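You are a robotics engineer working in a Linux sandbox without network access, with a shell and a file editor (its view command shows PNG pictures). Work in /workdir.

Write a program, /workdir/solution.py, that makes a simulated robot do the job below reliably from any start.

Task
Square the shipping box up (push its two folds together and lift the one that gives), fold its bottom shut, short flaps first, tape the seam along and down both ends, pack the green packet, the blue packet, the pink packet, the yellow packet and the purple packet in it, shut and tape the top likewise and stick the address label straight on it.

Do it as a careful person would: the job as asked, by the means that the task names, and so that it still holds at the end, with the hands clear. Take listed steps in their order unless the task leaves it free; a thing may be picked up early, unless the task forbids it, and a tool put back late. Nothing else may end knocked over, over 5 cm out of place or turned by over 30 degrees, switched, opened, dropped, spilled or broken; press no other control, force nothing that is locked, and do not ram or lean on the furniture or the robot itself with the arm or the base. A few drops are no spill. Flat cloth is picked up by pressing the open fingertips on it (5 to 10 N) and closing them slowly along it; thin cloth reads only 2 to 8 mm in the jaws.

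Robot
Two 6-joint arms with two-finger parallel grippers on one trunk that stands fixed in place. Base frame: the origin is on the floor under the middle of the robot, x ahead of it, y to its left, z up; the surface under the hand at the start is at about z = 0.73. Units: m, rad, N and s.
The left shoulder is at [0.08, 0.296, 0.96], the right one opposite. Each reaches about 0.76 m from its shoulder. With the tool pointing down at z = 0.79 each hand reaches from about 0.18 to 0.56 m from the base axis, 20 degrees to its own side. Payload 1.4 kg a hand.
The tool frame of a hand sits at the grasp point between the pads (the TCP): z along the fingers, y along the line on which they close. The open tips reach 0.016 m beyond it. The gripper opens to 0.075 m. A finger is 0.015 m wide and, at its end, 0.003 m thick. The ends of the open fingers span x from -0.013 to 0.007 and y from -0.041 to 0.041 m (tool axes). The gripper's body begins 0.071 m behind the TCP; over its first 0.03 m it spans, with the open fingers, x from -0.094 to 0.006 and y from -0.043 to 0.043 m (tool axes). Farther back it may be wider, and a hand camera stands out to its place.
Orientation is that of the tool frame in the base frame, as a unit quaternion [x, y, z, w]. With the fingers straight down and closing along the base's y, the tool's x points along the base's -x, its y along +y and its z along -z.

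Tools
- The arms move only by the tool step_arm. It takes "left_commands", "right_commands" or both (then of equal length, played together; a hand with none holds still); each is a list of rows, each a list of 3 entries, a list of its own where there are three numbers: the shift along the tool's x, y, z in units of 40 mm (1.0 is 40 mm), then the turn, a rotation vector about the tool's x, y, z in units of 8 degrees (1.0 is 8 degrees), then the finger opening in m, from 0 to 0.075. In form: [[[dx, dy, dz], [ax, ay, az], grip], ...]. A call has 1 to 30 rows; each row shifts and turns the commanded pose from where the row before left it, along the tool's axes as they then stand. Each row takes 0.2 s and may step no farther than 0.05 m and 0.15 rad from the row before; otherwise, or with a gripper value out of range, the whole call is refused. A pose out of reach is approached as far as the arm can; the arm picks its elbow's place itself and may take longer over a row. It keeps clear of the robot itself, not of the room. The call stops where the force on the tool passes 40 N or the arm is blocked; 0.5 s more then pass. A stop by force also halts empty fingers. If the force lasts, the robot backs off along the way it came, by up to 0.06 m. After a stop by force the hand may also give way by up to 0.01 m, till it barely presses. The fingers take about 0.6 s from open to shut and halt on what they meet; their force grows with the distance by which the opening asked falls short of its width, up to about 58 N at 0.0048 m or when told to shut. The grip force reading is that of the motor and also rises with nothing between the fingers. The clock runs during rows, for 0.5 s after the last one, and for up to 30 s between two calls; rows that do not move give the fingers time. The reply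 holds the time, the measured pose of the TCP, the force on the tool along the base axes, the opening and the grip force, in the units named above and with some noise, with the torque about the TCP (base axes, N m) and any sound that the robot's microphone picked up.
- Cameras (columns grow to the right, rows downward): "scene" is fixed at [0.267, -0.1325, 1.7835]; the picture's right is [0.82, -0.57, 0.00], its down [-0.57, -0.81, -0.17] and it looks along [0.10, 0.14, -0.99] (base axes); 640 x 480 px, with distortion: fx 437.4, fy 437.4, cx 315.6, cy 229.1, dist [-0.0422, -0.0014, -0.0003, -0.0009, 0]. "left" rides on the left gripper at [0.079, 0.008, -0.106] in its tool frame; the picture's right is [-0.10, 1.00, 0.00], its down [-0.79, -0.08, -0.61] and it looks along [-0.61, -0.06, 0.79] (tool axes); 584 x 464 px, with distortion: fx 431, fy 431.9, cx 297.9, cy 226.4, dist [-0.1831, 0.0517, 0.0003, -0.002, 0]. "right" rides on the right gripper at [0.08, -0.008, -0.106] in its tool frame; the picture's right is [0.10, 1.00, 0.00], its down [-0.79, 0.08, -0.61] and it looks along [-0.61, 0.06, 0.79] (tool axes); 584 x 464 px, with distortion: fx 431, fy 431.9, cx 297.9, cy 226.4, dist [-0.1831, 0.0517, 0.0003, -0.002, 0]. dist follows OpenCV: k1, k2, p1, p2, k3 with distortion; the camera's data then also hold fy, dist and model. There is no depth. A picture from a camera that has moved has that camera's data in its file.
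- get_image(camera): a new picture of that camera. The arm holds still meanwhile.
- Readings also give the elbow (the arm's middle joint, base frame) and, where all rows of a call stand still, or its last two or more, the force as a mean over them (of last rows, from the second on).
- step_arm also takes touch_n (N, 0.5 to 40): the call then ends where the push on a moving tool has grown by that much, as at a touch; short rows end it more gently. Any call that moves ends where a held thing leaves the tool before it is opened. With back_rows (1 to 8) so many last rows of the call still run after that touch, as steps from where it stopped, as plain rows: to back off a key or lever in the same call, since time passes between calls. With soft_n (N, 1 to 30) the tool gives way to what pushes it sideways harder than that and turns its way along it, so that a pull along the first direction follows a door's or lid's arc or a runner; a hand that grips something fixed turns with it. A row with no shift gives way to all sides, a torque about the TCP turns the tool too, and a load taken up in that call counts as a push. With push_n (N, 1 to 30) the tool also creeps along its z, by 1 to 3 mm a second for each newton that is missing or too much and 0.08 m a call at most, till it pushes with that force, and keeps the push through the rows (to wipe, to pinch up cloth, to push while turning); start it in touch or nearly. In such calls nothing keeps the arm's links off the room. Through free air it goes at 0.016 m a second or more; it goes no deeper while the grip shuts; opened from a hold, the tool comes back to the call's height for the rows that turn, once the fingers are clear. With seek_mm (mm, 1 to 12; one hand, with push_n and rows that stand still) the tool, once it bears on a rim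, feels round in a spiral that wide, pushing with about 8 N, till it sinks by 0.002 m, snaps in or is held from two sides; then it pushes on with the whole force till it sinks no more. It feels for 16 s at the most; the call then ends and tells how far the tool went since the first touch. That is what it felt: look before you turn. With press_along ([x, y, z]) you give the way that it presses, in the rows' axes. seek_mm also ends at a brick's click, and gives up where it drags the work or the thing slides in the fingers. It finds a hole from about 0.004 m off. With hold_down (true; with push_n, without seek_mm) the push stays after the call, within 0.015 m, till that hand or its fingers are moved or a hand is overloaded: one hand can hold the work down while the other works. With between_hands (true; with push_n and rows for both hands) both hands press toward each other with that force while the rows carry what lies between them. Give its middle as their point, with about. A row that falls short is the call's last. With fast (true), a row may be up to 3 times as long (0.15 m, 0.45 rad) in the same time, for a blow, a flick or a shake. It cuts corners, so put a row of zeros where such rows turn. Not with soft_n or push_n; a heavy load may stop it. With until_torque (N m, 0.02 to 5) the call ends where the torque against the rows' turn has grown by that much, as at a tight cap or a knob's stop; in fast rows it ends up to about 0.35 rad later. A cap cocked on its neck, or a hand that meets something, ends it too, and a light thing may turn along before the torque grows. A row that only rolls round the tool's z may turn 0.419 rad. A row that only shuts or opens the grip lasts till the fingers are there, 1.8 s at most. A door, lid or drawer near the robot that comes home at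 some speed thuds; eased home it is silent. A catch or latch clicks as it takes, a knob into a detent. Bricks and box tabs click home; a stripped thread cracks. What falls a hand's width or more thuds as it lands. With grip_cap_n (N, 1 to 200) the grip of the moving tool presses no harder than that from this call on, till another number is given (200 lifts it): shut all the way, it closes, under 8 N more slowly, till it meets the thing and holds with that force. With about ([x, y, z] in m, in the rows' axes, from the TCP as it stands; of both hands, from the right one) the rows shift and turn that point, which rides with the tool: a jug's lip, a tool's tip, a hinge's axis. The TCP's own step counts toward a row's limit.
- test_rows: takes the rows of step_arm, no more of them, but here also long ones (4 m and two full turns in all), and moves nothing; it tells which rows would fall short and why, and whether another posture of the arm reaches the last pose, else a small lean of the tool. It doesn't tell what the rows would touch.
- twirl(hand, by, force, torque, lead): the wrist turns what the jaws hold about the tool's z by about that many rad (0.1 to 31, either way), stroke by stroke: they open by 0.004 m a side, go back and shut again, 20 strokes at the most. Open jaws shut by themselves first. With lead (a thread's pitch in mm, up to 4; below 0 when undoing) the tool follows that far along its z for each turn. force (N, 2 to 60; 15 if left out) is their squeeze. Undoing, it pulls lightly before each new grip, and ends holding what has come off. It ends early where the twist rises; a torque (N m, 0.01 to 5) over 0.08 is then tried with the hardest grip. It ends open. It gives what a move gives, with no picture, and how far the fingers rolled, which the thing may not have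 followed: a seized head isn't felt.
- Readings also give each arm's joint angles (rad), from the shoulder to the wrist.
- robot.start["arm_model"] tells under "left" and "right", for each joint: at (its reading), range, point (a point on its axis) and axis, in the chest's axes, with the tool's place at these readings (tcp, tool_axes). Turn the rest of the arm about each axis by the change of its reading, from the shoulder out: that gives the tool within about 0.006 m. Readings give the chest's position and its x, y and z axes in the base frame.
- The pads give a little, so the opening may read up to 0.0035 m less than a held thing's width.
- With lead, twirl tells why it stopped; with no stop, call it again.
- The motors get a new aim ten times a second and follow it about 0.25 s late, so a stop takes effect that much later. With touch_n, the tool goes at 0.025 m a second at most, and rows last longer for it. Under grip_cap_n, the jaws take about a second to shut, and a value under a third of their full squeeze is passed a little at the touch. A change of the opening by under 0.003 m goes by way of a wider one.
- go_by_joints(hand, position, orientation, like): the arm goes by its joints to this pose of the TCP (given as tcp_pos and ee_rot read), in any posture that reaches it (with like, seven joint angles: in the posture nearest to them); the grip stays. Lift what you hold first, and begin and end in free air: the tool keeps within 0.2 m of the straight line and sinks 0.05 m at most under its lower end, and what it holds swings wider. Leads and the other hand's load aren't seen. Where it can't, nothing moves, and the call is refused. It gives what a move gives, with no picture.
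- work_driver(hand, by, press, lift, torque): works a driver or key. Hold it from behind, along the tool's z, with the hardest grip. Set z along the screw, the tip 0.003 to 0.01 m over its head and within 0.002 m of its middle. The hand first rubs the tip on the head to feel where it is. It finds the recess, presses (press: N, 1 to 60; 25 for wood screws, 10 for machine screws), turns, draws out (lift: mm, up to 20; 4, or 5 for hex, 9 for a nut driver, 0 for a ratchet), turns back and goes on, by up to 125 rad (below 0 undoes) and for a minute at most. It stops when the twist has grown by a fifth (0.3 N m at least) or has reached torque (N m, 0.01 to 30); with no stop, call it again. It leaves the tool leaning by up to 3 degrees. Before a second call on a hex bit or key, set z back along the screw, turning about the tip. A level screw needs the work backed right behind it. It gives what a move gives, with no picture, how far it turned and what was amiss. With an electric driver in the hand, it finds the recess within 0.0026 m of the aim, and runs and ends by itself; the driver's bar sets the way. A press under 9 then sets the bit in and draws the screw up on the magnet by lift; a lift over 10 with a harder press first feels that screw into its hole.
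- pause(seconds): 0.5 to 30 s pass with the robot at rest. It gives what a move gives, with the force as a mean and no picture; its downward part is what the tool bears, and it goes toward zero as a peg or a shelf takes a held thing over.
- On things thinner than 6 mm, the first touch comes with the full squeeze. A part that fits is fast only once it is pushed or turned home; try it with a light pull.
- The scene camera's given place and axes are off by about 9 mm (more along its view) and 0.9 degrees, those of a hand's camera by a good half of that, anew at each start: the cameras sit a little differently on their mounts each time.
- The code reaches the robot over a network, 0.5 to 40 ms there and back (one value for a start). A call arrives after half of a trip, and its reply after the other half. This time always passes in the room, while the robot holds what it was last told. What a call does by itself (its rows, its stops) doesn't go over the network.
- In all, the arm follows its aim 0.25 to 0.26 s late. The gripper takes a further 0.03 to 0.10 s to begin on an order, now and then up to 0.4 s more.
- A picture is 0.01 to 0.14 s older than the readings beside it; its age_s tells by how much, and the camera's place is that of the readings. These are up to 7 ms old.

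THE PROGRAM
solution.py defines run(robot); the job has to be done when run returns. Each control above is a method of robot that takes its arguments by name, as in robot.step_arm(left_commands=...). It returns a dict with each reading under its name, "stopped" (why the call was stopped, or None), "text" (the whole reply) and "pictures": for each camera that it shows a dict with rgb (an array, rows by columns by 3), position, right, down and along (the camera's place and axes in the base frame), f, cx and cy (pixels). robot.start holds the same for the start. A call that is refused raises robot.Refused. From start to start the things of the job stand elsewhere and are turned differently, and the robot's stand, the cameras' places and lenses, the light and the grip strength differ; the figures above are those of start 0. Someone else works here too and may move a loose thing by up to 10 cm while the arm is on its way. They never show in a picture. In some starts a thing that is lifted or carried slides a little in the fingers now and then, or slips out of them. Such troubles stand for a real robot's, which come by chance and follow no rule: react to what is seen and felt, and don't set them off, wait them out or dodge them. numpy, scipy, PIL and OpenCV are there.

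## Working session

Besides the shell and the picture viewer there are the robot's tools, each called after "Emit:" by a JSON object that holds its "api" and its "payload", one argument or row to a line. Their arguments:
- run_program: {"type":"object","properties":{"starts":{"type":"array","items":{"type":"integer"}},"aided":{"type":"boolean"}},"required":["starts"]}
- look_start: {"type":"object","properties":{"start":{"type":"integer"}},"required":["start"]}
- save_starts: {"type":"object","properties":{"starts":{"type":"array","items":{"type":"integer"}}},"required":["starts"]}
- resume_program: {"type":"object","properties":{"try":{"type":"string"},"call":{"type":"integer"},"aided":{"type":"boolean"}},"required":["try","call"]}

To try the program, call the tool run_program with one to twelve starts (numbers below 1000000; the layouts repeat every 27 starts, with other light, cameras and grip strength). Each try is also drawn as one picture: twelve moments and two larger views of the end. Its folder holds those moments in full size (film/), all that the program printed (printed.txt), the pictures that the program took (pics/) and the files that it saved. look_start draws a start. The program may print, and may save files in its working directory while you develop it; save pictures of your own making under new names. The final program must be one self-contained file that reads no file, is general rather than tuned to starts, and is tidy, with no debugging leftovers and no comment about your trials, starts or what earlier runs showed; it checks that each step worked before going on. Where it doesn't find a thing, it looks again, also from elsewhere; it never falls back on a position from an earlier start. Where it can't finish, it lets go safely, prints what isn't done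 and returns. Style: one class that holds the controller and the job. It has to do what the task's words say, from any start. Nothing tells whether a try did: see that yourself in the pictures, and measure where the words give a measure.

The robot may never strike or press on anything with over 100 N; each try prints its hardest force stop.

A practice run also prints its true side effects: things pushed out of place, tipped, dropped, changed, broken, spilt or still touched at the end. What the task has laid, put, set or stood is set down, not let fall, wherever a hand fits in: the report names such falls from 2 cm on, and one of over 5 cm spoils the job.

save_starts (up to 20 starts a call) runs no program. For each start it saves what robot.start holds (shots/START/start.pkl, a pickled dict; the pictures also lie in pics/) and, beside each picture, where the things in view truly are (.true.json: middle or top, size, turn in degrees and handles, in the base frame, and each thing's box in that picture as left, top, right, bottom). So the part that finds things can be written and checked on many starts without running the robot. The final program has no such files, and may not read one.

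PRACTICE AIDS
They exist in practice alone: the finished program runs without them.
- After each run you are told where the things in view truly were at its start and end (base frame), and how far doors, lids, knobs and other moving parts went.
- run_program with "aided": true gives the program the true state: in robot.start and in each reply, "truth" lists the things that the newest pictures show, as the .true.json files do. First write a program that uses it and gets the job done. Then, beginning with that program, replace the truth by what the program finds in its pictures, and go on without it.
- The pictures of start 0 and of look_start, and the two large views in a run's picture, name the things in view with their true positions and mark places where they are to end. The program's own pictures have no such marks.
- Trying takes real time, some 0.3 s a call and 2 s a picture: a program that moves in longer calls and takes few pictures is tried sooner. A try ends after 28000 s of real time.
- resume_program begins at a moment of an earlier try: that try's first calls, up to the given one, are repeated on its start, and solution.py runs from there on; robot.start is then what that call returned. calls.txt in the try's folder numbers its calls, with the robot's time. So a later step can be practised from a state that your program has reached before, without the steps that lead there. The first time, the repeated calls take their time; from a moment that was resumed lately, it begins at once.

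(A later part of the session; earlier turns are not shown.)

```bash
cd /workdir; cat src/25_room*; cat src/20_move*
```

```text
    # ---------------------------------------------------------------- clearance

    @staticmethod
    @lru_cache(maxsize=None)
    def hand_shape(opening):
        """Balls on a gripper and its camera, in the tool frame: x, y, z, radius and the room that each wants at work."""
        points = []
        for z in (0.015, 0.005, -0.005, -0.02, -0.04, -0.055):
            back = np.interp(-z, [-0.015, 0, 0.02, 0.04, 0.055], [0.006, 0.019, 0.038, 0.06, 0.092])
            thick = np.interp(-z, [-0.015, 0, 0.02, 0.04, 0.055], [0.002, 0.005, 0.012, 0.022, 0.028])
            points += [(x, s * (opening / 2 + y), z) for x in np.linspace(0.005, -back, 2 + int(back / 0.025))
                       for s in (1, -1) for y in (0, thick)]
        wide = max(0.047, opening / 2 + 0.028)
        points += [(x, y, z) for x in np.linspace(0.006, -0.094, 5) for y in np.linspace(-wide, wide, 5) for z in (-0.064, -0.09)]
        points += [(-0.095, y, -0.048) for y in np.linspace(-wide, wide, 5)]
        points += [(x, y, z) for x in (0.06, 0.08, 0.1) for y in (-0.025, 0, 0.025) for z in (-0.1, -0.122, -0.145)]
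        balls = [(*point, 0.0) for point in points] + [(x, 0, -0.125, 0.01) for x in (0.0, 0.02, 0.04)]
        balls = np.array(balls + [(-0.045, 0, z, 0.032) for z in (-0.11, -0.13, -0.15, -0.17, -0.2)])
        return np.c_[balls, np.minimum(BERTH, 0.17 * (0.008 - balls[:, 2]))]

    def body(self, hand, q, opening=None, laden=True):
        """The balls of an arm, its gripper and its cargo in the base frame."""
        tcp, rot, points, spins = self.forward(hand, q + self.offset[hand])
        balls = np.vstack([self.hand_shape(round(self.grip[hand] if opening is None else opening, 3))] + [self.cargo[hand]] * laden)
        balls[:, :3] = tcp + balls[:, :3] @ rot.T
        shares, fore = np.linspace(0, 1, 7)[:, None], points[3] - points[2]
        knee = points[2] + 0.057 * fore - 0.231 * cross(spins[2], fore)
        links = np.vstack([points[1] + (points[2] - points[1]) * shares[3:], knee + (points[3] - knee) * shares, points[4],
                           (3 * points[2] - knee) / 2, (points[2] + knee) / 2 + spins[2] * [[0.025], [-0.025]],
                           (points[2] + 2 * knee + points[3]) / 4 + spins[2] * [[0.028], [-0.028]]])
        motor = points[[4, 4, 3]] + SIDE[hand] * spins[4] * [[0.035], [0.07], [0.045]]
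        return np.vstack([balls, np.c_[links, np.full((len(links), 2), [0.04, BERTH])], np.c_[motor, np.full((3, 2), [0.033, BERTH])]])

    def as_aimed(self, hand, way, opening):
        """The balls of an arm at a waypoint as the robot reckons them: by the aims of its motors."""
        q = self.inverse(hand, *way[:2])
        jac, load = self.wrench_map(hand, q)
        return self.body(hand, q + jac @ (way.push + load) / STIFFNESS - self.offset[hand], opening, False)

    def solids(self, box=None, but=()):
        """Everything solid; the box may be given in another state."""
        box, but = box or self.box, [*but, *self.holding.values()]
        found = self.fixed + [block for name, pose in self.things.items() if name not in but for block in placed(SOLIDS[name], *pose)]
        if "box" not in but and box:
            found += self.panels(box) + [block for name, (centre, rot) in self.packed.items() if name not in but
                                         for block in placed(SOLIDS[name], box.centre + box.rot @ centre, box.rot @ rot)]
        return found

    def blocks(self, box=None, but=()):
        return stack(self.solids(box, but))

    @staticmethod
    def gaps(points, blocks):
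        """Signed distance of each point from the nearest block."""
        centres, rots, halves = blocks
        normals = rots.transpose(2, 0, 1)
        beyond = np.abs(normals @ points.T - (normals * centres).sum(2, keepdims=True)) - halves.T[..., None]
        return (np.sqrt((np.maximum(beyond, 0) ** 2).sum(0)) + np.minimum(beyond.max(0), 0)).min(0)

    def room(self, balls, blocks, other=None, at_work=True):
        """The least share of its wanted room that any ball has from blocks, and from the other arm's balls."""
        want = balls[:, 4] if at_work else np.full(len(balls), BERTH)
        share = ((self.gaps(balls[:, :3], blocks) - balls[:, 3])[want > 0] / want[want > 0]).min()
        apart = np.inf if other is None else ((cdist(balls[:, :3], other[:, :3]) - other[:, 3]).min(1) - balls[:, 3]).min()
        return np.array([share, apart / (2 * BERTH)])

    def rate(self, hand, route, scenes, others=None, floor=-np.inf):
        """How much room a route leaves, to things and to the joints' ends; the route and its joint readings."""
        path = self.inverse(hand, np.array([way.place for way in route]), np.array([way.rot for way in route]))
        score = min(1.5, self.slack(hand, path) / 0.12)
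        for k in np.argsort(self.roominess[:len(route)]):
            if score <= floor:
                break
            self.roominess[k] = self.room(self.body(hand, path[k], route[k].opening), scenes[k], others and others[k]).min()
            score = min(score, self.roominess[k])
        return score, route, path

    def clearance(self, blocks, but):
        """The share of their wanted room that blocks on the table have from the things around them."""
        return self.gaps(self.edge_points(blocks, 0.025)[0], stack(self.solids(but=but)[1:])).min() / BERTH

    def box_room(self, states, but=()):
        """The share of its wanted room that the box has in the last of some states; on the way it may keep the room it has."""
        shares = [min(self.clearance(self.panels(box), ["box", *but]), (box.centre[0] - self.edge - 0.05) / BERTH) for box in states]
        return min(shares[-1], min(shares) + max(0.5, 1.1 - shares[0]))

    def best_of(self, judge, low, high, first=None, tries=300, enough=1.0, cost=0.0):
        """Search between low and high for the values that a judge rates highest. It may give up on values below a floor.

        Each value may have a cost per unit by which it differs from the first guess.
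        """
        low, high = np.array(low, float), np.array(high, float)
        first = (low + high) / 2 if first is None else np.clip(first, low, high)
        best = []
        for i in range(tries):
            if i == 0:
                guess = first
            elif i < tries / 4:
                guess = self.random.uniform(low, high)
            else:
                parent = best[self.random.integers(len(best) if i < 0.75 * tries else 1)].values
                guess = np.clip(parent + (high - low) * self.random.normal(0, 0.15 - 0.13 * i / tries, len(low)), low, high)
            price = np.sum(cost * np.abs(guess - first))
            floor = best[4].score + price if i > 4 else -np.inf
            if floor < enough:
                score, route, path = judge(floor, *guess)
                best = sorted(best + [Choice(min(score, enough) - price, route, path, guess)], key=lambda choice: -choice.score)[:5]
            if best[0].score >= enough:
                break
        return best[0]

    def choose(self, hand, make, low, high, scenes=None, others=None, **search):
        """The roomiest route that make() builds from values between low and high."""
        scenes = scenes or [self.blocks()] * 20
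        return self.best_of(lambda floor, *values: self.rate(hand, make(*values), scenes, others, floor), low, high, **search)

    def find_spot(self, room, plan, low, high, first):
        """Values for a place of the box that has room and suits the arms: the score, the values and the routes that plan() finds."""
        best, cost = (-np.inf, None, None), 0.5 / np.subtract(high, low)
        for count in range(10):
            wish = first + (self.random.uniform(low, high) - first) * min(1.0, count / 4)
            values = self.best_of(lambda floor, *values: (room(*values), None, None), low, high, wish, 80, cost=cost).values
            if room(*values) > best[0]:
                choices = plan(*values)
                score = min(room(*values), *(choice.score for choice in choices.values()))
                best = max(best, (score, values, choices), key=lambda found: found[0])
            if best[0] > 0.85 - 0.03 * count:
                break
        return best

    @contextmanager
    def supposing(self, box, with_gun=False):
        """For planning: take the box to be in some state, and the gun to be in the left hand."""
        kept = self.box, self.gun_hold, dict(self.holding), dict(self.load), dict(self.cargo)
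        self.box = box
        if with_gun and not self.holding["left"]:
            self.hold_gun(*self.gun_grasp(BACKWARD_LEAN, True))
        try:
            yield
        finally:
            self.box, self.gun_hold, self.holding, self.load, self.cargo = kept

    def find_way(self, hand, goal, openings, apart):
        """Joint readings that lead to a goal round whatever is in the way, keeping so much room from the other arm."""
        scene, other = self.blocks(), self.body(OTHER[hand], self.goal[OTHER[hand]])
        reach = np.array([1.0, 1.0, 0.9, 0.6, 0.5, 0.3])

        def room(q):
            return np.min([self.room(self.body(hand, q, gap), scene, other, False) for gap in openings], 0) / [2.0, apart]

        def nearby(q, spread):
            return np.clip(q + self.random.normal(0, spread, 6) / reach, self.low + 0.1, self.high - 0.1)

        def back_out(q):
            branch = [q]
            while room(branch[-1]).min() < 1 and len(branch) < 12:
                branch.append(max([branch[-1]] + [nearby(branch[-1], 0.012) for _ in range(25)], key=lambda q: np.minimum(room(q), 1.1).sum()))
            return branch

        trees = [[back_out(q)] for q in (self.goal[hand], goal)]
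        marks = np.array(trees[0][0] + trees[1][0])
        tight, wanted = np.array([room(q) for q in marks]) - 0.1, 1.0

        def free(a, b):
            count = int(np.linalg.norm((b - a) * reach) / 0.03) + 1
            for share in self.random.permutation(count) + 1:
                q = a + (b - a) * share / count
                if (room(q) < np.minimum(wanted, (tight + 3.3 * np.linalg.norm((marks - q) * reach, axis=1)[:, None]).min(0))).any():
                    return False
            return True

        def length(path):
            return np.linalg.norm(np.diff(path, axis=0) * reach, axis=1).sum()

        path = trees[0][0] + trees[1][0][::-1] if free(trees[0][0][-1], trees[1][0][-1]) else None
        for i in range(3000):
            if path:
                break
            grown, far, wanted = trees[i % 2], trees[1 - i % 2], np.interp(i, [200, 2400], [1.0, 0.5])
            centre = grown[self.random.integers(len(grown))][-1] if i % 3 else (grown[0][-1] + far[0][-1]) / 2
            q = nearby(centre, self.random.uniform(0.03, 0.4))
            branch = min(grown, key=lambda branch: length([branch[-1], q]))
            if free(branch[-1], q):
                grown.append(branch + [q])
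                meet = min(far, key=lambda branch: length([branch[-1], q]))
                if free(q, meet[-1]):
                    path = (grown[-1] + meet[::-1])[::1 if i % 2 == 0 else -1]
        if not path:
            raise Setback("no free way for the %s arm" % hand)
        for i in range(30 + 5 * len(path)):
            if len(path) == 2:
                break
            k = self.random.integers(1, len(path) - 1)
            between = path[k - 1] + (path[k + 1] - path[k - 1]) * self.random.uniform()
            moved = path[k] + (between - path[k]) * self.random.uniform(0.1, 0.7) * (self.random.uniform(size=6) < 0.6)
            if free(path[k - 1], path[k + 1]):
                del path[k]
            elif length([path[k - 1], moved, path[k + 1]]) < length(path[k - 1:k + 2]) and free(path[k - 1], moved) \
                    and free(moved, path[k + 1]):
                path[k] = moved
        return path[1:]

    def travel(self, hand, goal, opening=None, speed=0.2):
        """Go to joint readings through free air. If the robot finds the way too near its other arm, take a wider one."""
        opening = self.grip[hand] if opening is None else opening
        if np.abs(goal - self.goal[hand]).max() < 1e-3 and opening == self.grip[hand]:
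            return
        for apart in (1.8, 2.2, 2.8, 3.4):
            self.resync()
            path = self.find_way(hand, goal, {self.grip[hand], opening}, apart)
            self.grip[hand] = opening
            with suppress(Halted):
                return self.swing(speed, **{hand: path})
        raise Setback("the %s arm can't get there" % hand)

    def approach(self, name, **choices):
        """Bring one hand or both to the starts of their routes, see that the thing they go for is still there, and aim anew."""
        self.check(min(choice.score for choice in choices.values()) > 0, "there is no room to get at the " + NAMES[name])
        hand, choice = next(iter(choices.items()))
        other, path = self.body(OTHER[hand], self.goal[OTHER[hand]]), choice.path[:1 if len(choices) > 1 else None]
        if min(self.room(self.body(hand, q), stack(FIXED), other)[1] for q in path) < 2.5:
            self.park(OTHER[hand])
        for hand, choice in choices.items():
            self.travel(hand, choice.path[0], choice.route[0].opening)
        before = self.pose_of(name)
        self.confirm(name, hand)
        centre, change = self.pose_of(name)[0], self.pose_of(name)[1] @ before[1].T
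        for choice in choices.values():
            choice.route[:] = [way._replace(place=centre + change @ (way.place - before[0]), rot=change @ way.rot) for way in choice.route]

    @staticmethod
    def check(condition, trouble):
        if not condition:
            raise Setback(trouble)

    # ---------------------------------------------------------------- motion

    def wrench_map(self, hand, q):
        """Joint torques per force and torque at the TCP, and the wrench that bears the hand's load."""
        tcp, rot, points, spins = self.forward(hand, q + self.offset[hand])
        mass, centre = self.load[hand] or (0.0, np.zeros(3))
        weight = 9.81 * mass * Z
        return np.hstack([cross(spins, tcp - points), spins]), np.r_[weight, cross(rot @ centre, weight)]

    def effort(self, hand, arm=np.zeros(3)):
        """The force with which the hand pushes, so far from the TCP, from how far its joints trail their aim."""
        q = self.joints(hand)
        jac, load = self.wrench_map(hand, q)
        torque = STIFFNESS * (self.aim[hand] - q - 0.7 * self.lead[hand]) - jac @ load
        trust = 1 / (STIFFNESS * FRICTION)
        return np.linalg.lstsq((jac[:, :3] + jac[:, 3:] @ skew(arm)) * trust[:, None], torque * trust, rcond=None)[0]

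    def bear_down(self, hand, way, force):
        """The waypoint with the fingertips pressing down with a force, or with as much of it as the arm can keep up."""
        jac = self.wrench_map(hand, self.inverse(hand, *way[:2]))[0][:, :3]
        push = -Z * min(force, 0.08 / np.linalg.norm(jac.T @ (jac[:, 2] / STIFFNESS)))
        return way._replace(push=np.r_[push, cross(way.rot[:, 2] * 0.015, push)])

    def strain(self, hand, push):
        """How far the joints' aim has to lie beyond their goal, for their friction, the load and a push."""
        jac, load = self.wrench_map(hand, self.goal[hand])
        strain = self.lead[hand] + jac @ (push + load) / STIFFNESS
        return strain * min(1.0, MOST_STRAIN / (np.linalg.norm(jac[:, 3:].T @ strain) + 1e-9))

    def row(self, hand, q, opening, push):
        """The next row of commands for a hand, toward joint readings."""
        self.lead[hand] = np.clip(self.lead[hand] + 4 * (q - self.goal[hand]), -FRICTION, FRICTION)
        self.goal[hand], self.grip[hand], self.push[hand] = q, opening, push
        place, rot = self.forward(hand, self.aim[hand])[:2]
        aim = np.clip(q + self.strain(hand, push), self.low + 0.02, self.high - 0.02)
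        while True:
            new_place, new_rot = self.forward(hand, aim)[:2]
            shift, twist = rot.T @ (new_place - place), turn_of(rot.T @ new_rot)
            if np.linalg.norm(shift) < 0.049 and np.linalg.norm(twist) < 0.148:
                break
            aim = aim + 0.15 * (self.aim[hand] - aim)
        self.aim[hand] = aim
        return [(shift / 0.04).tolist(), (np.degrees(twist) / 8).tolist(), float(opening)]

    def seems_blocked(self, hand, share=1.0):
        """Whether the robot would take an arm that rests with a share of its push for blocked: far off its aim, with little force."""
        q, strain = self.goal[hand], self.strain(hand, self.push[hand] * share)
        force = np.linalg.lstsq(self.wrench_map(hand, q)[0], STIFFNESS * strain, rcond=None)[0][:3]
        return np.linalg.norm(self.forward(hand, q + strain)[0] - self.target(hand)[0]) > MOST_LAG[0] + MOST_LAG[1] * np.linalg.norm(force)

    def settling_row(self, hand):
        """A last row that keeps an arm from seeming blocked: the motors take a load over from the friction, or a push is eased."""
        if self.seems_blocked(hand) and self.load[hand]:
            jac, load = self.wrench_map(hand, self.goal[hand])
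            self.lead[hand] = 0.8 * FRICTION * np.sign(jac @ load)
        share = next((share for share in np.linspace(1, 0.5, 11) if not self.seems_blocked(hand, share)), 0.5)
        return self.row(hand, self.goal[hand], self.grip[hand], self.push[hand] * share)

    def send(self, tracks, **options):
        """Play tracks (hand -> a row each of joints, opening and push)."""
        count = max(len(track) for track in tracks.values())
        for first in range(0, count, 29):
            rows = {hand: [self.row(hand, *track[min(i, len(track) - 1)]) for i in range(first, min(count, first + 29))]
                    for hand, track in tracks.items()}
            if any(self.seems_blocked(hand) for hand in tracks):
                rows = {hand: rows[hand] + [self.settling_row(hand)] for hand in tracks}
            self.state = self.robot.step_arm(**{hand + "_commands": rows[hand] for hand in tracks}, **options)
            self.sounds += (self.state.get("heard") or "").replace(",", " ").split()
            self.heed_stop(tracks)

    def heed_stop(self, moved):
        """A stop takes the strain off both arms. An arm that only sags under its load may be taken for blocked; it goes on."""
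        stop = self.state["stopped"]
        if not stop and "out of reach" not in self.state["text"]:
            return
        near = stop and "blocked" in stop and all(np.linalg.norm(self.pose(hand)[0] - self.target(hand)[0]) < 0.045 for hand in moved)
        sagging = near and all(self.load[hand] and not self.push[hand].any() for hand in moved)
        for hand in HANDS if stop else moved:
            jac, load = self.wrench_map(hand, self.joints(hand))
            self.goal[hand], self.aim[hand] = self.joints(hand), self.joints(hand) + jac @ load / STIFFNESS
            self.lead[hand], self.push[hand] = np.zeros(6), np.zeros(6)
            self.adrift.add(hand)
        if not sagging:
            raise Setback(stop) if stop and not near else Halted(stop or "a pose is out of reach")
        self.resync()

    def resync(self):
        """After a stop the robot's aim is known only roughly. Set it anew, and take up the hold on the flaps again."""
        for hand in sorted(self.adrift):
            place, rot = self.forward(hand, self.aim[hand])[:2]
            back = np.array(self.state["chest axes"]).T @ self.base[0].T
            place = self.state["chest position"] + back @ (place - self.base[1])
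            with suppress(self.robot.Refused):
                self.state = self.robot.go_by_joints(hand=hand, position=place.tolist(),
                                                     orientation=Rotation.from_matrix(back @ rot).as_quat().tolist(),
                                                     like=self.state[hand + "_joint angles"])
                if not self.state["stopped"]:
                    self.adrift.discard(hand)
        if self.hold_down and not self.push["right"].any():
            self.move(0.06, right=self.hold_down)

    @staticmethod
    def rows_between(a, b, speed):
        """How many rows it takes from one pose to another."""
        return max(np.linalg.norm(b[0] - a[0]) / min(0.042, speed * 0.2),
                   np.linalg.norm(turn_of(a[1].T @ b[1])) / min(0.13, speed * 0.8 + 0.03))

    def swing(self, speed=0.2, **paths):
        """Go through joint readings, or lists of them, on straight lines in joint space."""
        self.resync()
        tracks = {}
        for hand, path in paths.items():
            here, rows = self.goal[hand], []
            for there in np.reshape(path, (-1, 6)):
                shares = np.linspace(0, 1, 13)
                poses = [self.forward(hand, here + (there - here) * share) for share in shares]
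                clock = np.cumsum([0] + [self.rows_between(a, b, speed) + 1e-6 for a, b in zip(poses, poses[1:])])
                rows += [here + (there - here) * np.interp(t, clock, shares) for t in np.linspace(0, clock[-1], int(clock[-1]) + 2)[1:]]
                rows.append(there)
                here = there
            tracks[hand] = [(q, self.grip[hand], np.zeros(6)) for q in rows[:-1]]
        self.send(tracks)

    def move(self, speed=0.1, wait=0, options=None, **routes):
        """Move one hand or both on straight lines through a waypoint or a list of them."""
        routes = {hand: route if isinstance(route, list) else [route] for hand, route in routes.items()}
        here = {hand: Way(*self.target(hand), self.grip[hand], self.push[hand]) for hand in routes}
        tracks = {hand: [] for hand in routes}
        for k in range(max(len(route) for route in routes.values())):
            there, count = {}, 1
            for hand, route in routes.items():
                way = Way(*route[min(k, len(route) - 1)])
                there[hand] = way._replace(opening=here[hand].opening if way.opening is None else way.opening,
                                           push=np.r_[way.push, np.zeros(3)][:6])
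                count = max(count, self.rows_between(here[hand], way, speed),
                            np.linalg.norm((there[hand].push - here[hand].push)[:3]) / (1 + 10 * speed))
            for hand in routes:
                a, b = here[hand], there[hand]
                twist = turn_of(a.rot.T @ b.rot)
                tracks[hand] += [(self.posture(hand, a.place + (b.place - a.place) * share, a.rot @ turn(twist * share)),
                                  b.opening, a.push + (b.push - a.push) * share)
                                 for share in np.linspace(0, 1, int(np.ceil(count)) + 1)[1:]]
            here = there
        self.send({hand: track + track[-1:] * wait for hand, track in tracks.items()}, **(options or {}))

    def fingers(self, wait=3, options=None, **openings):
        self.send({hand: [(self.goal[hand], opening, self.push[hand])] * wait for hand, opening in openings.items()},
                  **(options or {}))

    def move_both(self, speed, steps):
        self.move(speed, **{hand: [step[hand] for step in steps] for hand in HANDS})

    def back_off(self, hand):
        """Let a hand stop pushing and draw back a little: along its fingers, if it can, and upward."""
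        place, rot = self.target(hand)
        shifts = [shift for shift in (Z * 0.015 - rot[:, 2] * 0.022, Z * 0.02)
                  if self.slack(hand, self.inverse(hand, place + shift, rot)) > 0.03]
        self.move(0.07, **{hand: [Way(place + shift, rot) for shift in [0 * Z] + shifts[:1]]})

    def free_hands(self):
        return HANDS[:1] if self.hold_down else HANDS

    def tips(self, hand):
        place, rot = self.pose(hand)
        return place + rot[:, 2] * 0.015

    def let_go(self, hand):
        """Note that a hand carries nothing any more."""
        self.holding[hand], self.load[hand], self.cargo[hand] = None, None, np.zeros((0, 5))
```

```bash
cd /workdir; cat src/70_pack* src/80_job*
```

```text
    # ---------------------------------------------------------------- packing

    def shaft(self, but=()):
        """Everything solid, with the upright flaps made thick, so that no part of a hand is taken to pass outside them."""
        flaps = [self.upper_flap(self.box, index) for index in SHORT + LONG]
        return stack(self.solids(but=but) + [(centre + rot[:, 2] * 0.015, rot, half + [0.003, 0, 0.015]) for centre, rot, half in flaps])

    def plan_pick(self, name, hand, pose, most_lean, tries=100):
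        """The best grasp across a packet's width, as upright as may be."""
        (centre, rot), (_, width, height) = pose, PACKETS[name]

        def route(spin, lean, off, side):
            tool = rot @ about(Z, spin + off) @ leaning(lean, side)
            point = centre + Z * (height / 2 - BITE) + tool[:, 2] * [0.008, 0.008, 0]
            return [touch(point + Z * up, tool, width + 0.022) for up in (0.045, 0.0)]

        scenes = [(self.shaft if self.in_box(name) else self.blocks)(but=[name])] * 2
        return max((self.choose(hand, partial(route, spin), [-35, -18, -12], [most_lean, 18, 12], scenes, first=[0, 0, 0],
                                tries=tries, cost=np.array([0.003, 0.005, 0.01])) for spin in (0, 180)),
                   key=lambda choice: choice.score)

    def plan_place(self, name, hand, held=0.0):
        """A way down into the box for a packet that was grasped with the fingers leaning by so much, and on to any shove.

        It leads till the packet's lowest corner is on its slot, or as little above it as may be, and then lets it swivel flat.
        """
        (middle, frame), size, (*slot, turned) = self.seam(), np.array(PACKETS[name]), SLOTS[name]
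        tips, scenes = np.array([0.008 * np.sin(np.radians(held)), 0, size[2] / 2 - BITE]), [self.shaft(PACKETS)] * 20
        corners = (CORNERS * size / 2 - tips) @ leaning(held, 0) + Z * 0.015

        def judge(spin, floor, lean, side, yaw, across, hover, first_lean, first_side, last_side, *entry):
            lying, unturned = frame @ about(Z, spin + turned + yaw), frame @ about(Z, spin)
            tool, first, last = (rot @ about(X, s) @ leaning(a, 0) for rot, a, s in (
                (lying, lean, side), (lying, first_lean, first_side), (unturned, lean, last_side)))
            corner = np.sign([held - lean, -side, -1]) * size / 2
            foot = self.inside(*np.add(slot, [0, across, hover + size[2] / 2])) + lying @ corner
            down, flat = (foot + lying @ about(X, side) @ about(Y, tilt) @ (tips - corner) for tilt in (held - lean, 0))
            shift = frame[:, 0] * ((flat - down) @ frame[:, 0]) * 0.6  # keeps the hand in the middle between the short flaps
            over, twist = middle + frame @ [*entry, FLAP + 0.07], turn_of(first.T @ tool)
            way_in = [touch(over + (down + shift - over) * share, first @ turn(twist * min(1.0, 1.5 * share)), size[1] + 0.008)
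                      for share in ENTRY]
            points = np.array([way.place + corners @ way.rot.T - middle for way in way_in]) @ frame
            gaps = np.maximum(([LENGTH / 2, WIDTH / 2] - np.abs(points[..., :2])).min(-1), points[..., 2] - FLAP)
            room = (gaps.min(1) / np.interp(ENTRY, [0.25, 0.5, 0.78, 1], [BERTH, 0.01, 0.005, 0.002])).min()
            press = -Z * np.interp(abs(held - lean), [10, 35], [0, 4]) * (1 - hover / 0.02)
            swivel = [touch(point, tool, size[1] + 0.008, press) for point in (flat + shift, flat)]
            shove = [touch(self.inside(0, *step[:2]), last, step[2]) for step in SHOVES.get(name, ())]
            score, route, path = self.rate(hand, way_in + swivel + shove, scenes, None, np.inf if room < floor else floor)
            return min(score, room), route, path

        most, index = np.array([48, 28, 8, 0.008, 0.014, 48, 40, 12, 0.06, 0.04]), np.arange(10)
        cost = np.array([0.002, 0.003, 0.005, 10, 5, 0.0005, 0.0005, 0.004, 0.3, 0.3])
        return max((self.best_of(partial(judge, spin), -most * (index != 4), most, 0 * most, 800, cost=cost)
                    for spin in (0, 180)), key=lambda choice: choice.score)

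    def drag(self, name, worth):
        """Press on a thing, on its roll if it is the gun, and draw it to where its pose is worth most.

        A packet that stands on its side or its end is pushed over instead.
        """
        (centre, rot), scene, firm = self.things[name], self.blocks(but=[name]), self.blocks(but=[name, *PACKETS])
        (middle, _, half), standing = SOLIDS[name][name == "gun"], rot[2, 2] < 0.5
        outline = self.edge_points(placed(SOLIDS[name], centre, rot), 0.02)[0] * [1, 1, 0] + Z * (TABLE + 0.02)

        def way_of(shift, bow):
            """The shift so far at some share of the way, which may bow to one side."""
            return lambda share: shift * share + cross(Z, unit(shift)) * bow * min(share, 1 - share) * 2

        def toll(way):
            """Brushing other packets costs something; hitting the rest, or leaving the known part of the table, is ruled out."""
            points = [outline + way(share) for share in np.linspace(0, 1, 9)]
            gaps, firm_gaps = ([self.gaps(there, blocks).min() for there in points] for blocks in (scene, firm))
            wanted = min(0.012, gaps[0] - 0.001)
            if min(gaps[-1], *firm_gaps) < wanted or np.any((centre + way(1))[:2] < [self.edge + 0.05, min(self.rim, centre[1])]):
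                return np.inf
            return np.linalg.norm(way(0.5)) * 2 + 0.6 * (min(gaps) < wanted)

        def route(way, u, v, spin, yaw, lean, last_lean):
            ahead = unit(way(0.5))
            if standing:
                point, press, draw = centre + Z * (centre[2] - TABLE - 0.009) - ahead * (half[2] + 0.015), 0 * Z, 0 * Z
            else:
                point, press = centre + rot @ (middle + [u, v, half[2]]) - ahead * 0.007, -Z * (9.0 if name == "gun" else 3.5)
                draw = press + ahead * 5 * (name == "gun")
            if max(lean, last_lean) > 42:  # a finger that lies low on its corner doesn't grip
                spin = 90 * round(spin / 90)
            return [touch(point + way(share) + Z * up, about(Z, yaw) @ about(Y, 180 - lean - (last_lean - lean) * share) @ about(Z, spin),
                          0.0, push) for share, up, push in ((0, 0.025, 0 * Z), (0, 0.003, 0 * Z), (0, 0.001, press), (0.5, 0.001, draw),
                                                             (1, 0.001, draw), (1, 0.001, 0 * Z), (1, 0.025, 0 * Z))]

        shifts = [rot[:, 2] * length for length in (0.055, -0.055)] if standing else [
            about(Z, yaw) @ X * length for length in (0.04, 0.08, 0.12, 0.17, 0.22) for yaw in range(0, 360, 20)]
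        bows = (0, 0.07, -0.07) if name in PACKETS and not standing else (0,)
        ways = [min((way_of(shift, bow) for bow in bows if abs(bow) < 0.5 * np.linalg.norm(shift)), key=toll)
                for shift in shifts if standing or shift[0] < 0.05]
        ways = [(min(worth((centre + way(1), rot)), 1.0) - toll(way), way) for way in ways if toll(way) < np.inf]
        plans = []
        for gain, way in sorted(ways, key=lambda pair: -pair[0])[:12]:
            for hand in self.free_hands():
                ahead, (u, v, _) = heading(centre - ARM_ROOT * [1, SIDE[hand], 1]), np.multiply(half, [0.45, 0.2, 0])
                plan = self.choose(hand, partial(route, way), [-u, -v, -180, ahead - 60, 0, 0], [u, v, 180, ahead + 60, 65, 65],
                                   tries=500, first=[0, 0, 0, ahead, 20, 20], cost=np.array([4, 8, 0, 0, 0.003, 0.003]))
                if plan.score > -0.25:  # with its costs set aside, such a plan still has room
                    plans.append((min(plan.score, 0.6) + 0.3 * gain, hand, plan._replace(score=plan.score + 0.25), way))
            if any(plan.score > 0.85 for _, _, plan, _ in plans):
                break
        self.check(plans, "the %s is out of reach" % NAMES[name])
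        _, hand, plan, way = max(plans, key=lambda plan: plan[0])
        self.approach(name, **{hand: plan})
        self.things[name] = (centre + way(1), rot)
        self.move(0.025, **{hand: plan.route[1:3]})
        self.move(0.06, **{hand: plan.route[3:]})
        self.take_stock(name)

    def grasp(self, name, hand, pick):
        """Grasp a packet and lift it."""
        self.approach(name, **{hand: pick})
        self.move(0.06, **{hand: pick.route[1]})
        self.fingers(3, dict(grip_cap_n=22), **{hand: 0.0})
        self.check(abs(self.state[hand + "_finger_gap"] - PACKETS[name][1]) < 0.008, "the fingers have missed the " + NAMES[name])
        (centre, rot), (tcp, tool) = self.things[name], self.pose(hand)
        corners = np.array([(u, v, w) for u in (-1, 0, 1) for v in (-1, 1) for w in (-1, 1)]) * PACKETS[name] / 2 @ rot.T + centre
        self.holding[hand], self.way_back = name, pick.route + pick.route[-1:] * 2
        self.cargo[hand] = np.c_[(corners - tcp) @ tool, np.full((len(corners), 2), [0.012, 0.0])]
        self.move(0.08, **{hand: pick.route[0]._replace(opening=0.0)})

    def set_down(self, hand, route):
        """Set a packet down along a route, holding it loosely on the last two stretches. If the hand catches, it goes back up."""
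        self.travel(hand, self.posture(hand, *route[0][:2]))
        way_in, done = [way._replace(opening=0.0) for way in route], 0
        for end, speed, most in ((len(route) // 2 - 1, 0.09, 0.016), (len(route) - 4, 0.06, 0.014), (len(route) - 2, 0.04, 0.024)):
            if end > done:
                self.move(speed, **{hand: way_in[done:end]})
                done = end
            self.check(self.state[hand + "_finger_gap"] > 0.015, "a packet has slipped out of the fingers")
            if np.linalg.norm(self.pose(hand)[0] - self.target(hand)[0]) > most:
                self.move(0.06, **{hand: way_in[max(done - 2, 0)::-1]})
                raise Setback("the %s hand catches on its way down" % hand)
        self.move(0.04, 1, dict(grip_cap_n=2), **{hand: way_in[-3:]})
        self.let_go(hand)
        self.move(0.1, 2, dict(grip_cap_n=200), **{hand: route[-1]._replace(push=np.zeros(3))})

    def in_box(self, name):
        return np.all(np.abs((self.things[name][0] - self.box.centre) @ self.box.rot)[:2] < (LENGTH / 2, WIDTH / 2))

    def pack_room(self):
        """How well the box stands for packing: across the robot's front, where both hands reach down into it."""
        off = np.abs(np.subtract([*self.box.centre[:2], heading(self.seam()[1][:, 0])], PACKING)) / [0.03, 0.06, 4]
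        return min(1.5 - 0.5 * off.max(), (self.box.centre[0] - self.edge - 0.06) / BERTH)

    def slot(self, name):
        """The pose that a packet is to have in the box."""
        along, across, height, turned = SLOTS[name]
        across = np.sign(across) * ((WIDTH - PACKETS[name][1]) / 2 - 0.002) if name in SHOVES else across
        return self.inside(along, across, height + PACKETS[name][2] / 2), self.seam()[1] @ about(Z, turned)

    def choose_pick(self, name):
        """The hand that best takes a packet into the box, and its grasp. One that is out of reach is first drawn nearer.

        A packet that is grasped with the fingers leaning far lands less exactly.
        """
        places = {hand: self.plan_place(name, hand).score for hand in HANDS}
        if max(places.values()) < 0.2 and not self.in_box(name):
            self.steer(*PACKING[:2], PACKING[2] - heading(self.seam()[1][:, 0]))
            places = {hand: self.plan_place(name, hand).score for hand in HANDS}
        hands = [hand for hand in HANDS if places[hand] > np.clip(max(places.values()) - 0.05, 0.05, 0.27)]
        self.check(hands, "there is no way into the box for the " + NAMES[name])

        def worth(pose):
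            score = max(self.plan_pick(name, hand, pose, most_lean, 24).score for hand in hands)
            return score if score > 0 else -15 * np.linalg.norm(pose[0][:2] - [0.5, 0.05])

        for drags in range(6):
            if self.things[name][1][2, 2] < 0.5:
                self.drag(name, lambda pose: -np.linalg.norm(pose[0][:2] - [0.4, 0]))
                continue
            most_lean = 36 if name in SHOVES and name not in self.dragged else 52
            picks = {hand: self.plan_pick(name, hand, self.things[name], most_lean) for hand in hands}
            hand = max(hands, key=lambda hand: (picks[hand].score > 0.5, picks[hand].score + places[hand]))
            if picks[hand].score > 0.5 or drags >= 4 or self.in_box(name):
                return hand, picks[hand]
            self.dragged.add(name)
            self.drag(name, worth)
        raise Setback("the %s doesn't lie flat" % NAMES[name])

    def fetch(self, name, hand, pick):
        """Carry a packet into its slot."""
        place = self.plan_place(name, hand, pick.values[0])
        self.check(place.score > 0, "there is no way into the box for the " + NAMES[name])
        way_in, shove = place.route[:len(ENTRY) + 2], place.route[len(ENTRY) + 2:]
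        self.park(OTHER[hand])
        self.grasp(name, hand, pick)
        brushed, self.brushed = self.brushed, True
        self.set_down(hand, way_in)
        self.things[name] = self.slot(name)
        if shove:
            self.move(0.08, 2, **{hand: [way_in[6], shove[0]]})
            self.move(0.05, 2, **{hand: shove[1:-1]})
        self.move(0.11, **{hand: (shove[-1:] or way_in[7:5:-1]) + way_in[5::-1]})
        self.brushed = brushed
        self.park(hand)

    def pack(self, name):
        """See a packet into the box. The flaps may hide it there; then it counts as packed if it isn't anywhere else."""
        self.take_stock()
        if not self.packed and not self.in_box(name):
            self.bring_box([0.32, 0.05, 68], [0.41, 0.2, 80], PACKING, self.pack_room, self.plan_short)
        if name in self.lost:
            with suppress(*[Setback] * int(self.in_box(name))):
                self.take_stock(name)
        if not self.in_box(name):
            self.fetch(name, *self.choose_pick(name))
        elif np.linalg.norm(self.things[name][0] - self.slot(name)[0]) > 0.02 and name not in self.lost and self.things[name][1][2, 2] > 0.5:
            hand, pick = self.choose_pick(name)
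            if pick.score > 0.2:
                self.fetch(name, hand, pick)
        self.take_stock()
        self.lost.add(name)
        self.follow(name, [self.look("scene")], 0.0)
        self.lost.discard(name)
        self.check(self.in_box(name), "the %s isn't in the box" % NAMES[name])
        centre, rot = self.things.pop(name)
        self.packed[name] = (self.box.rot.T @ (centre - self.box.centre), self.box.rot.T @ rot)

    # ---------------------------------------------------------------- the job

    def recover(self, keep_hold=False):
        """Take the strain off the arms, draw them back and clear them. The right hand may keep its hold on the flaps."""
        if not keep_hold or self.hold_down and np.linalg.norm(self.pose("right")[0] - self.hold_down.place) > 0.03:
            self.hold_down = None
        with suppress(Setback):
            self.send({hand: [(self.joints(hand), 0.0 if self.holding[hand] else np.clip(self.state[hand + "_finger_gap"] + 0.008, 0.02, OPEN),
                               np.zeros(6))] * 5 for hand in self.free_hands()}, grip_cap_n=200)
        for hand, name in self.holding.items():
            if name in self.things and self.state[hand + "_finger_gap"] < 0.01:
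                self.things[name] = np.r_[self.tips(hand)[:2], HEIGHTS[name]], self.things[name][1]
                self.lost.add(name)
                self.let_go(hand)
        for hand in self.free_hands():
            if np.abs(self.goal[hand] - PARK).max() > 0.1:
                with suppress(Setback):
                    self.back_off(hand)
        if self.springy and not self.hold_down:
            self.box, self.springy = self.with_flaps(LONG, SPRUNG), False
        self.clear_hands()

    def clear_hands(self):
        """Put down what the hands hold, and park them."""
        for hand in sorted(HANDS, key=lambda hand: self.holding[hand] is not None):
            if self.holding[hand] == "gun":
                self.lay_gun(*self.things["gun"])
            elif self.holding[hand] in PACKETS:
                self.set_down(hand, self.way_back)
            self.park(hand)

    def attempt(self, title, step):
        """Carry out a step; after a setback, recover and try it again. Returns whether it worked."""
        for count in range(TRIES):
            try:
                if count:
                    self.recover(keep_hold=count != 4)
                step()
                return True
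            except Exception as trouble:
                print("%s: %s" % (title, trouble))
        with suppress(Exception):
            self.recover()
        return False

    def work(self):
        steps = [("finding the things", self.get_bearings), ("squaring the box", self.stand_on_top),
                 ("sealing the bottom", self.seal), ("laying the tape gun down", self.clear_hands), ("turning the box over", self.turn_over),
                 *(("packing the " + NAMES[name], partial(self.pack, name)) for name in PACKETS),
                 ("sealing the top", self.seal), ("laying the tape gun down", self.clear_hands), ("sticking the label", self.label_box)]
        while steps and self.attempt(*steps[0]):
            del steps[0]
        if self.gun_home and not self.attempt("putting the gun back", self.return_gun):
            steps.append(("putting the gun back", None))
        self.attempt("clearing the hands", self.park)
        print("Not done: " + ", ".join(title for title, _ in steps) if steps else "The box is packed, taped and labelled.")


def run(robot):
    BoxPacker(robot).work()
```

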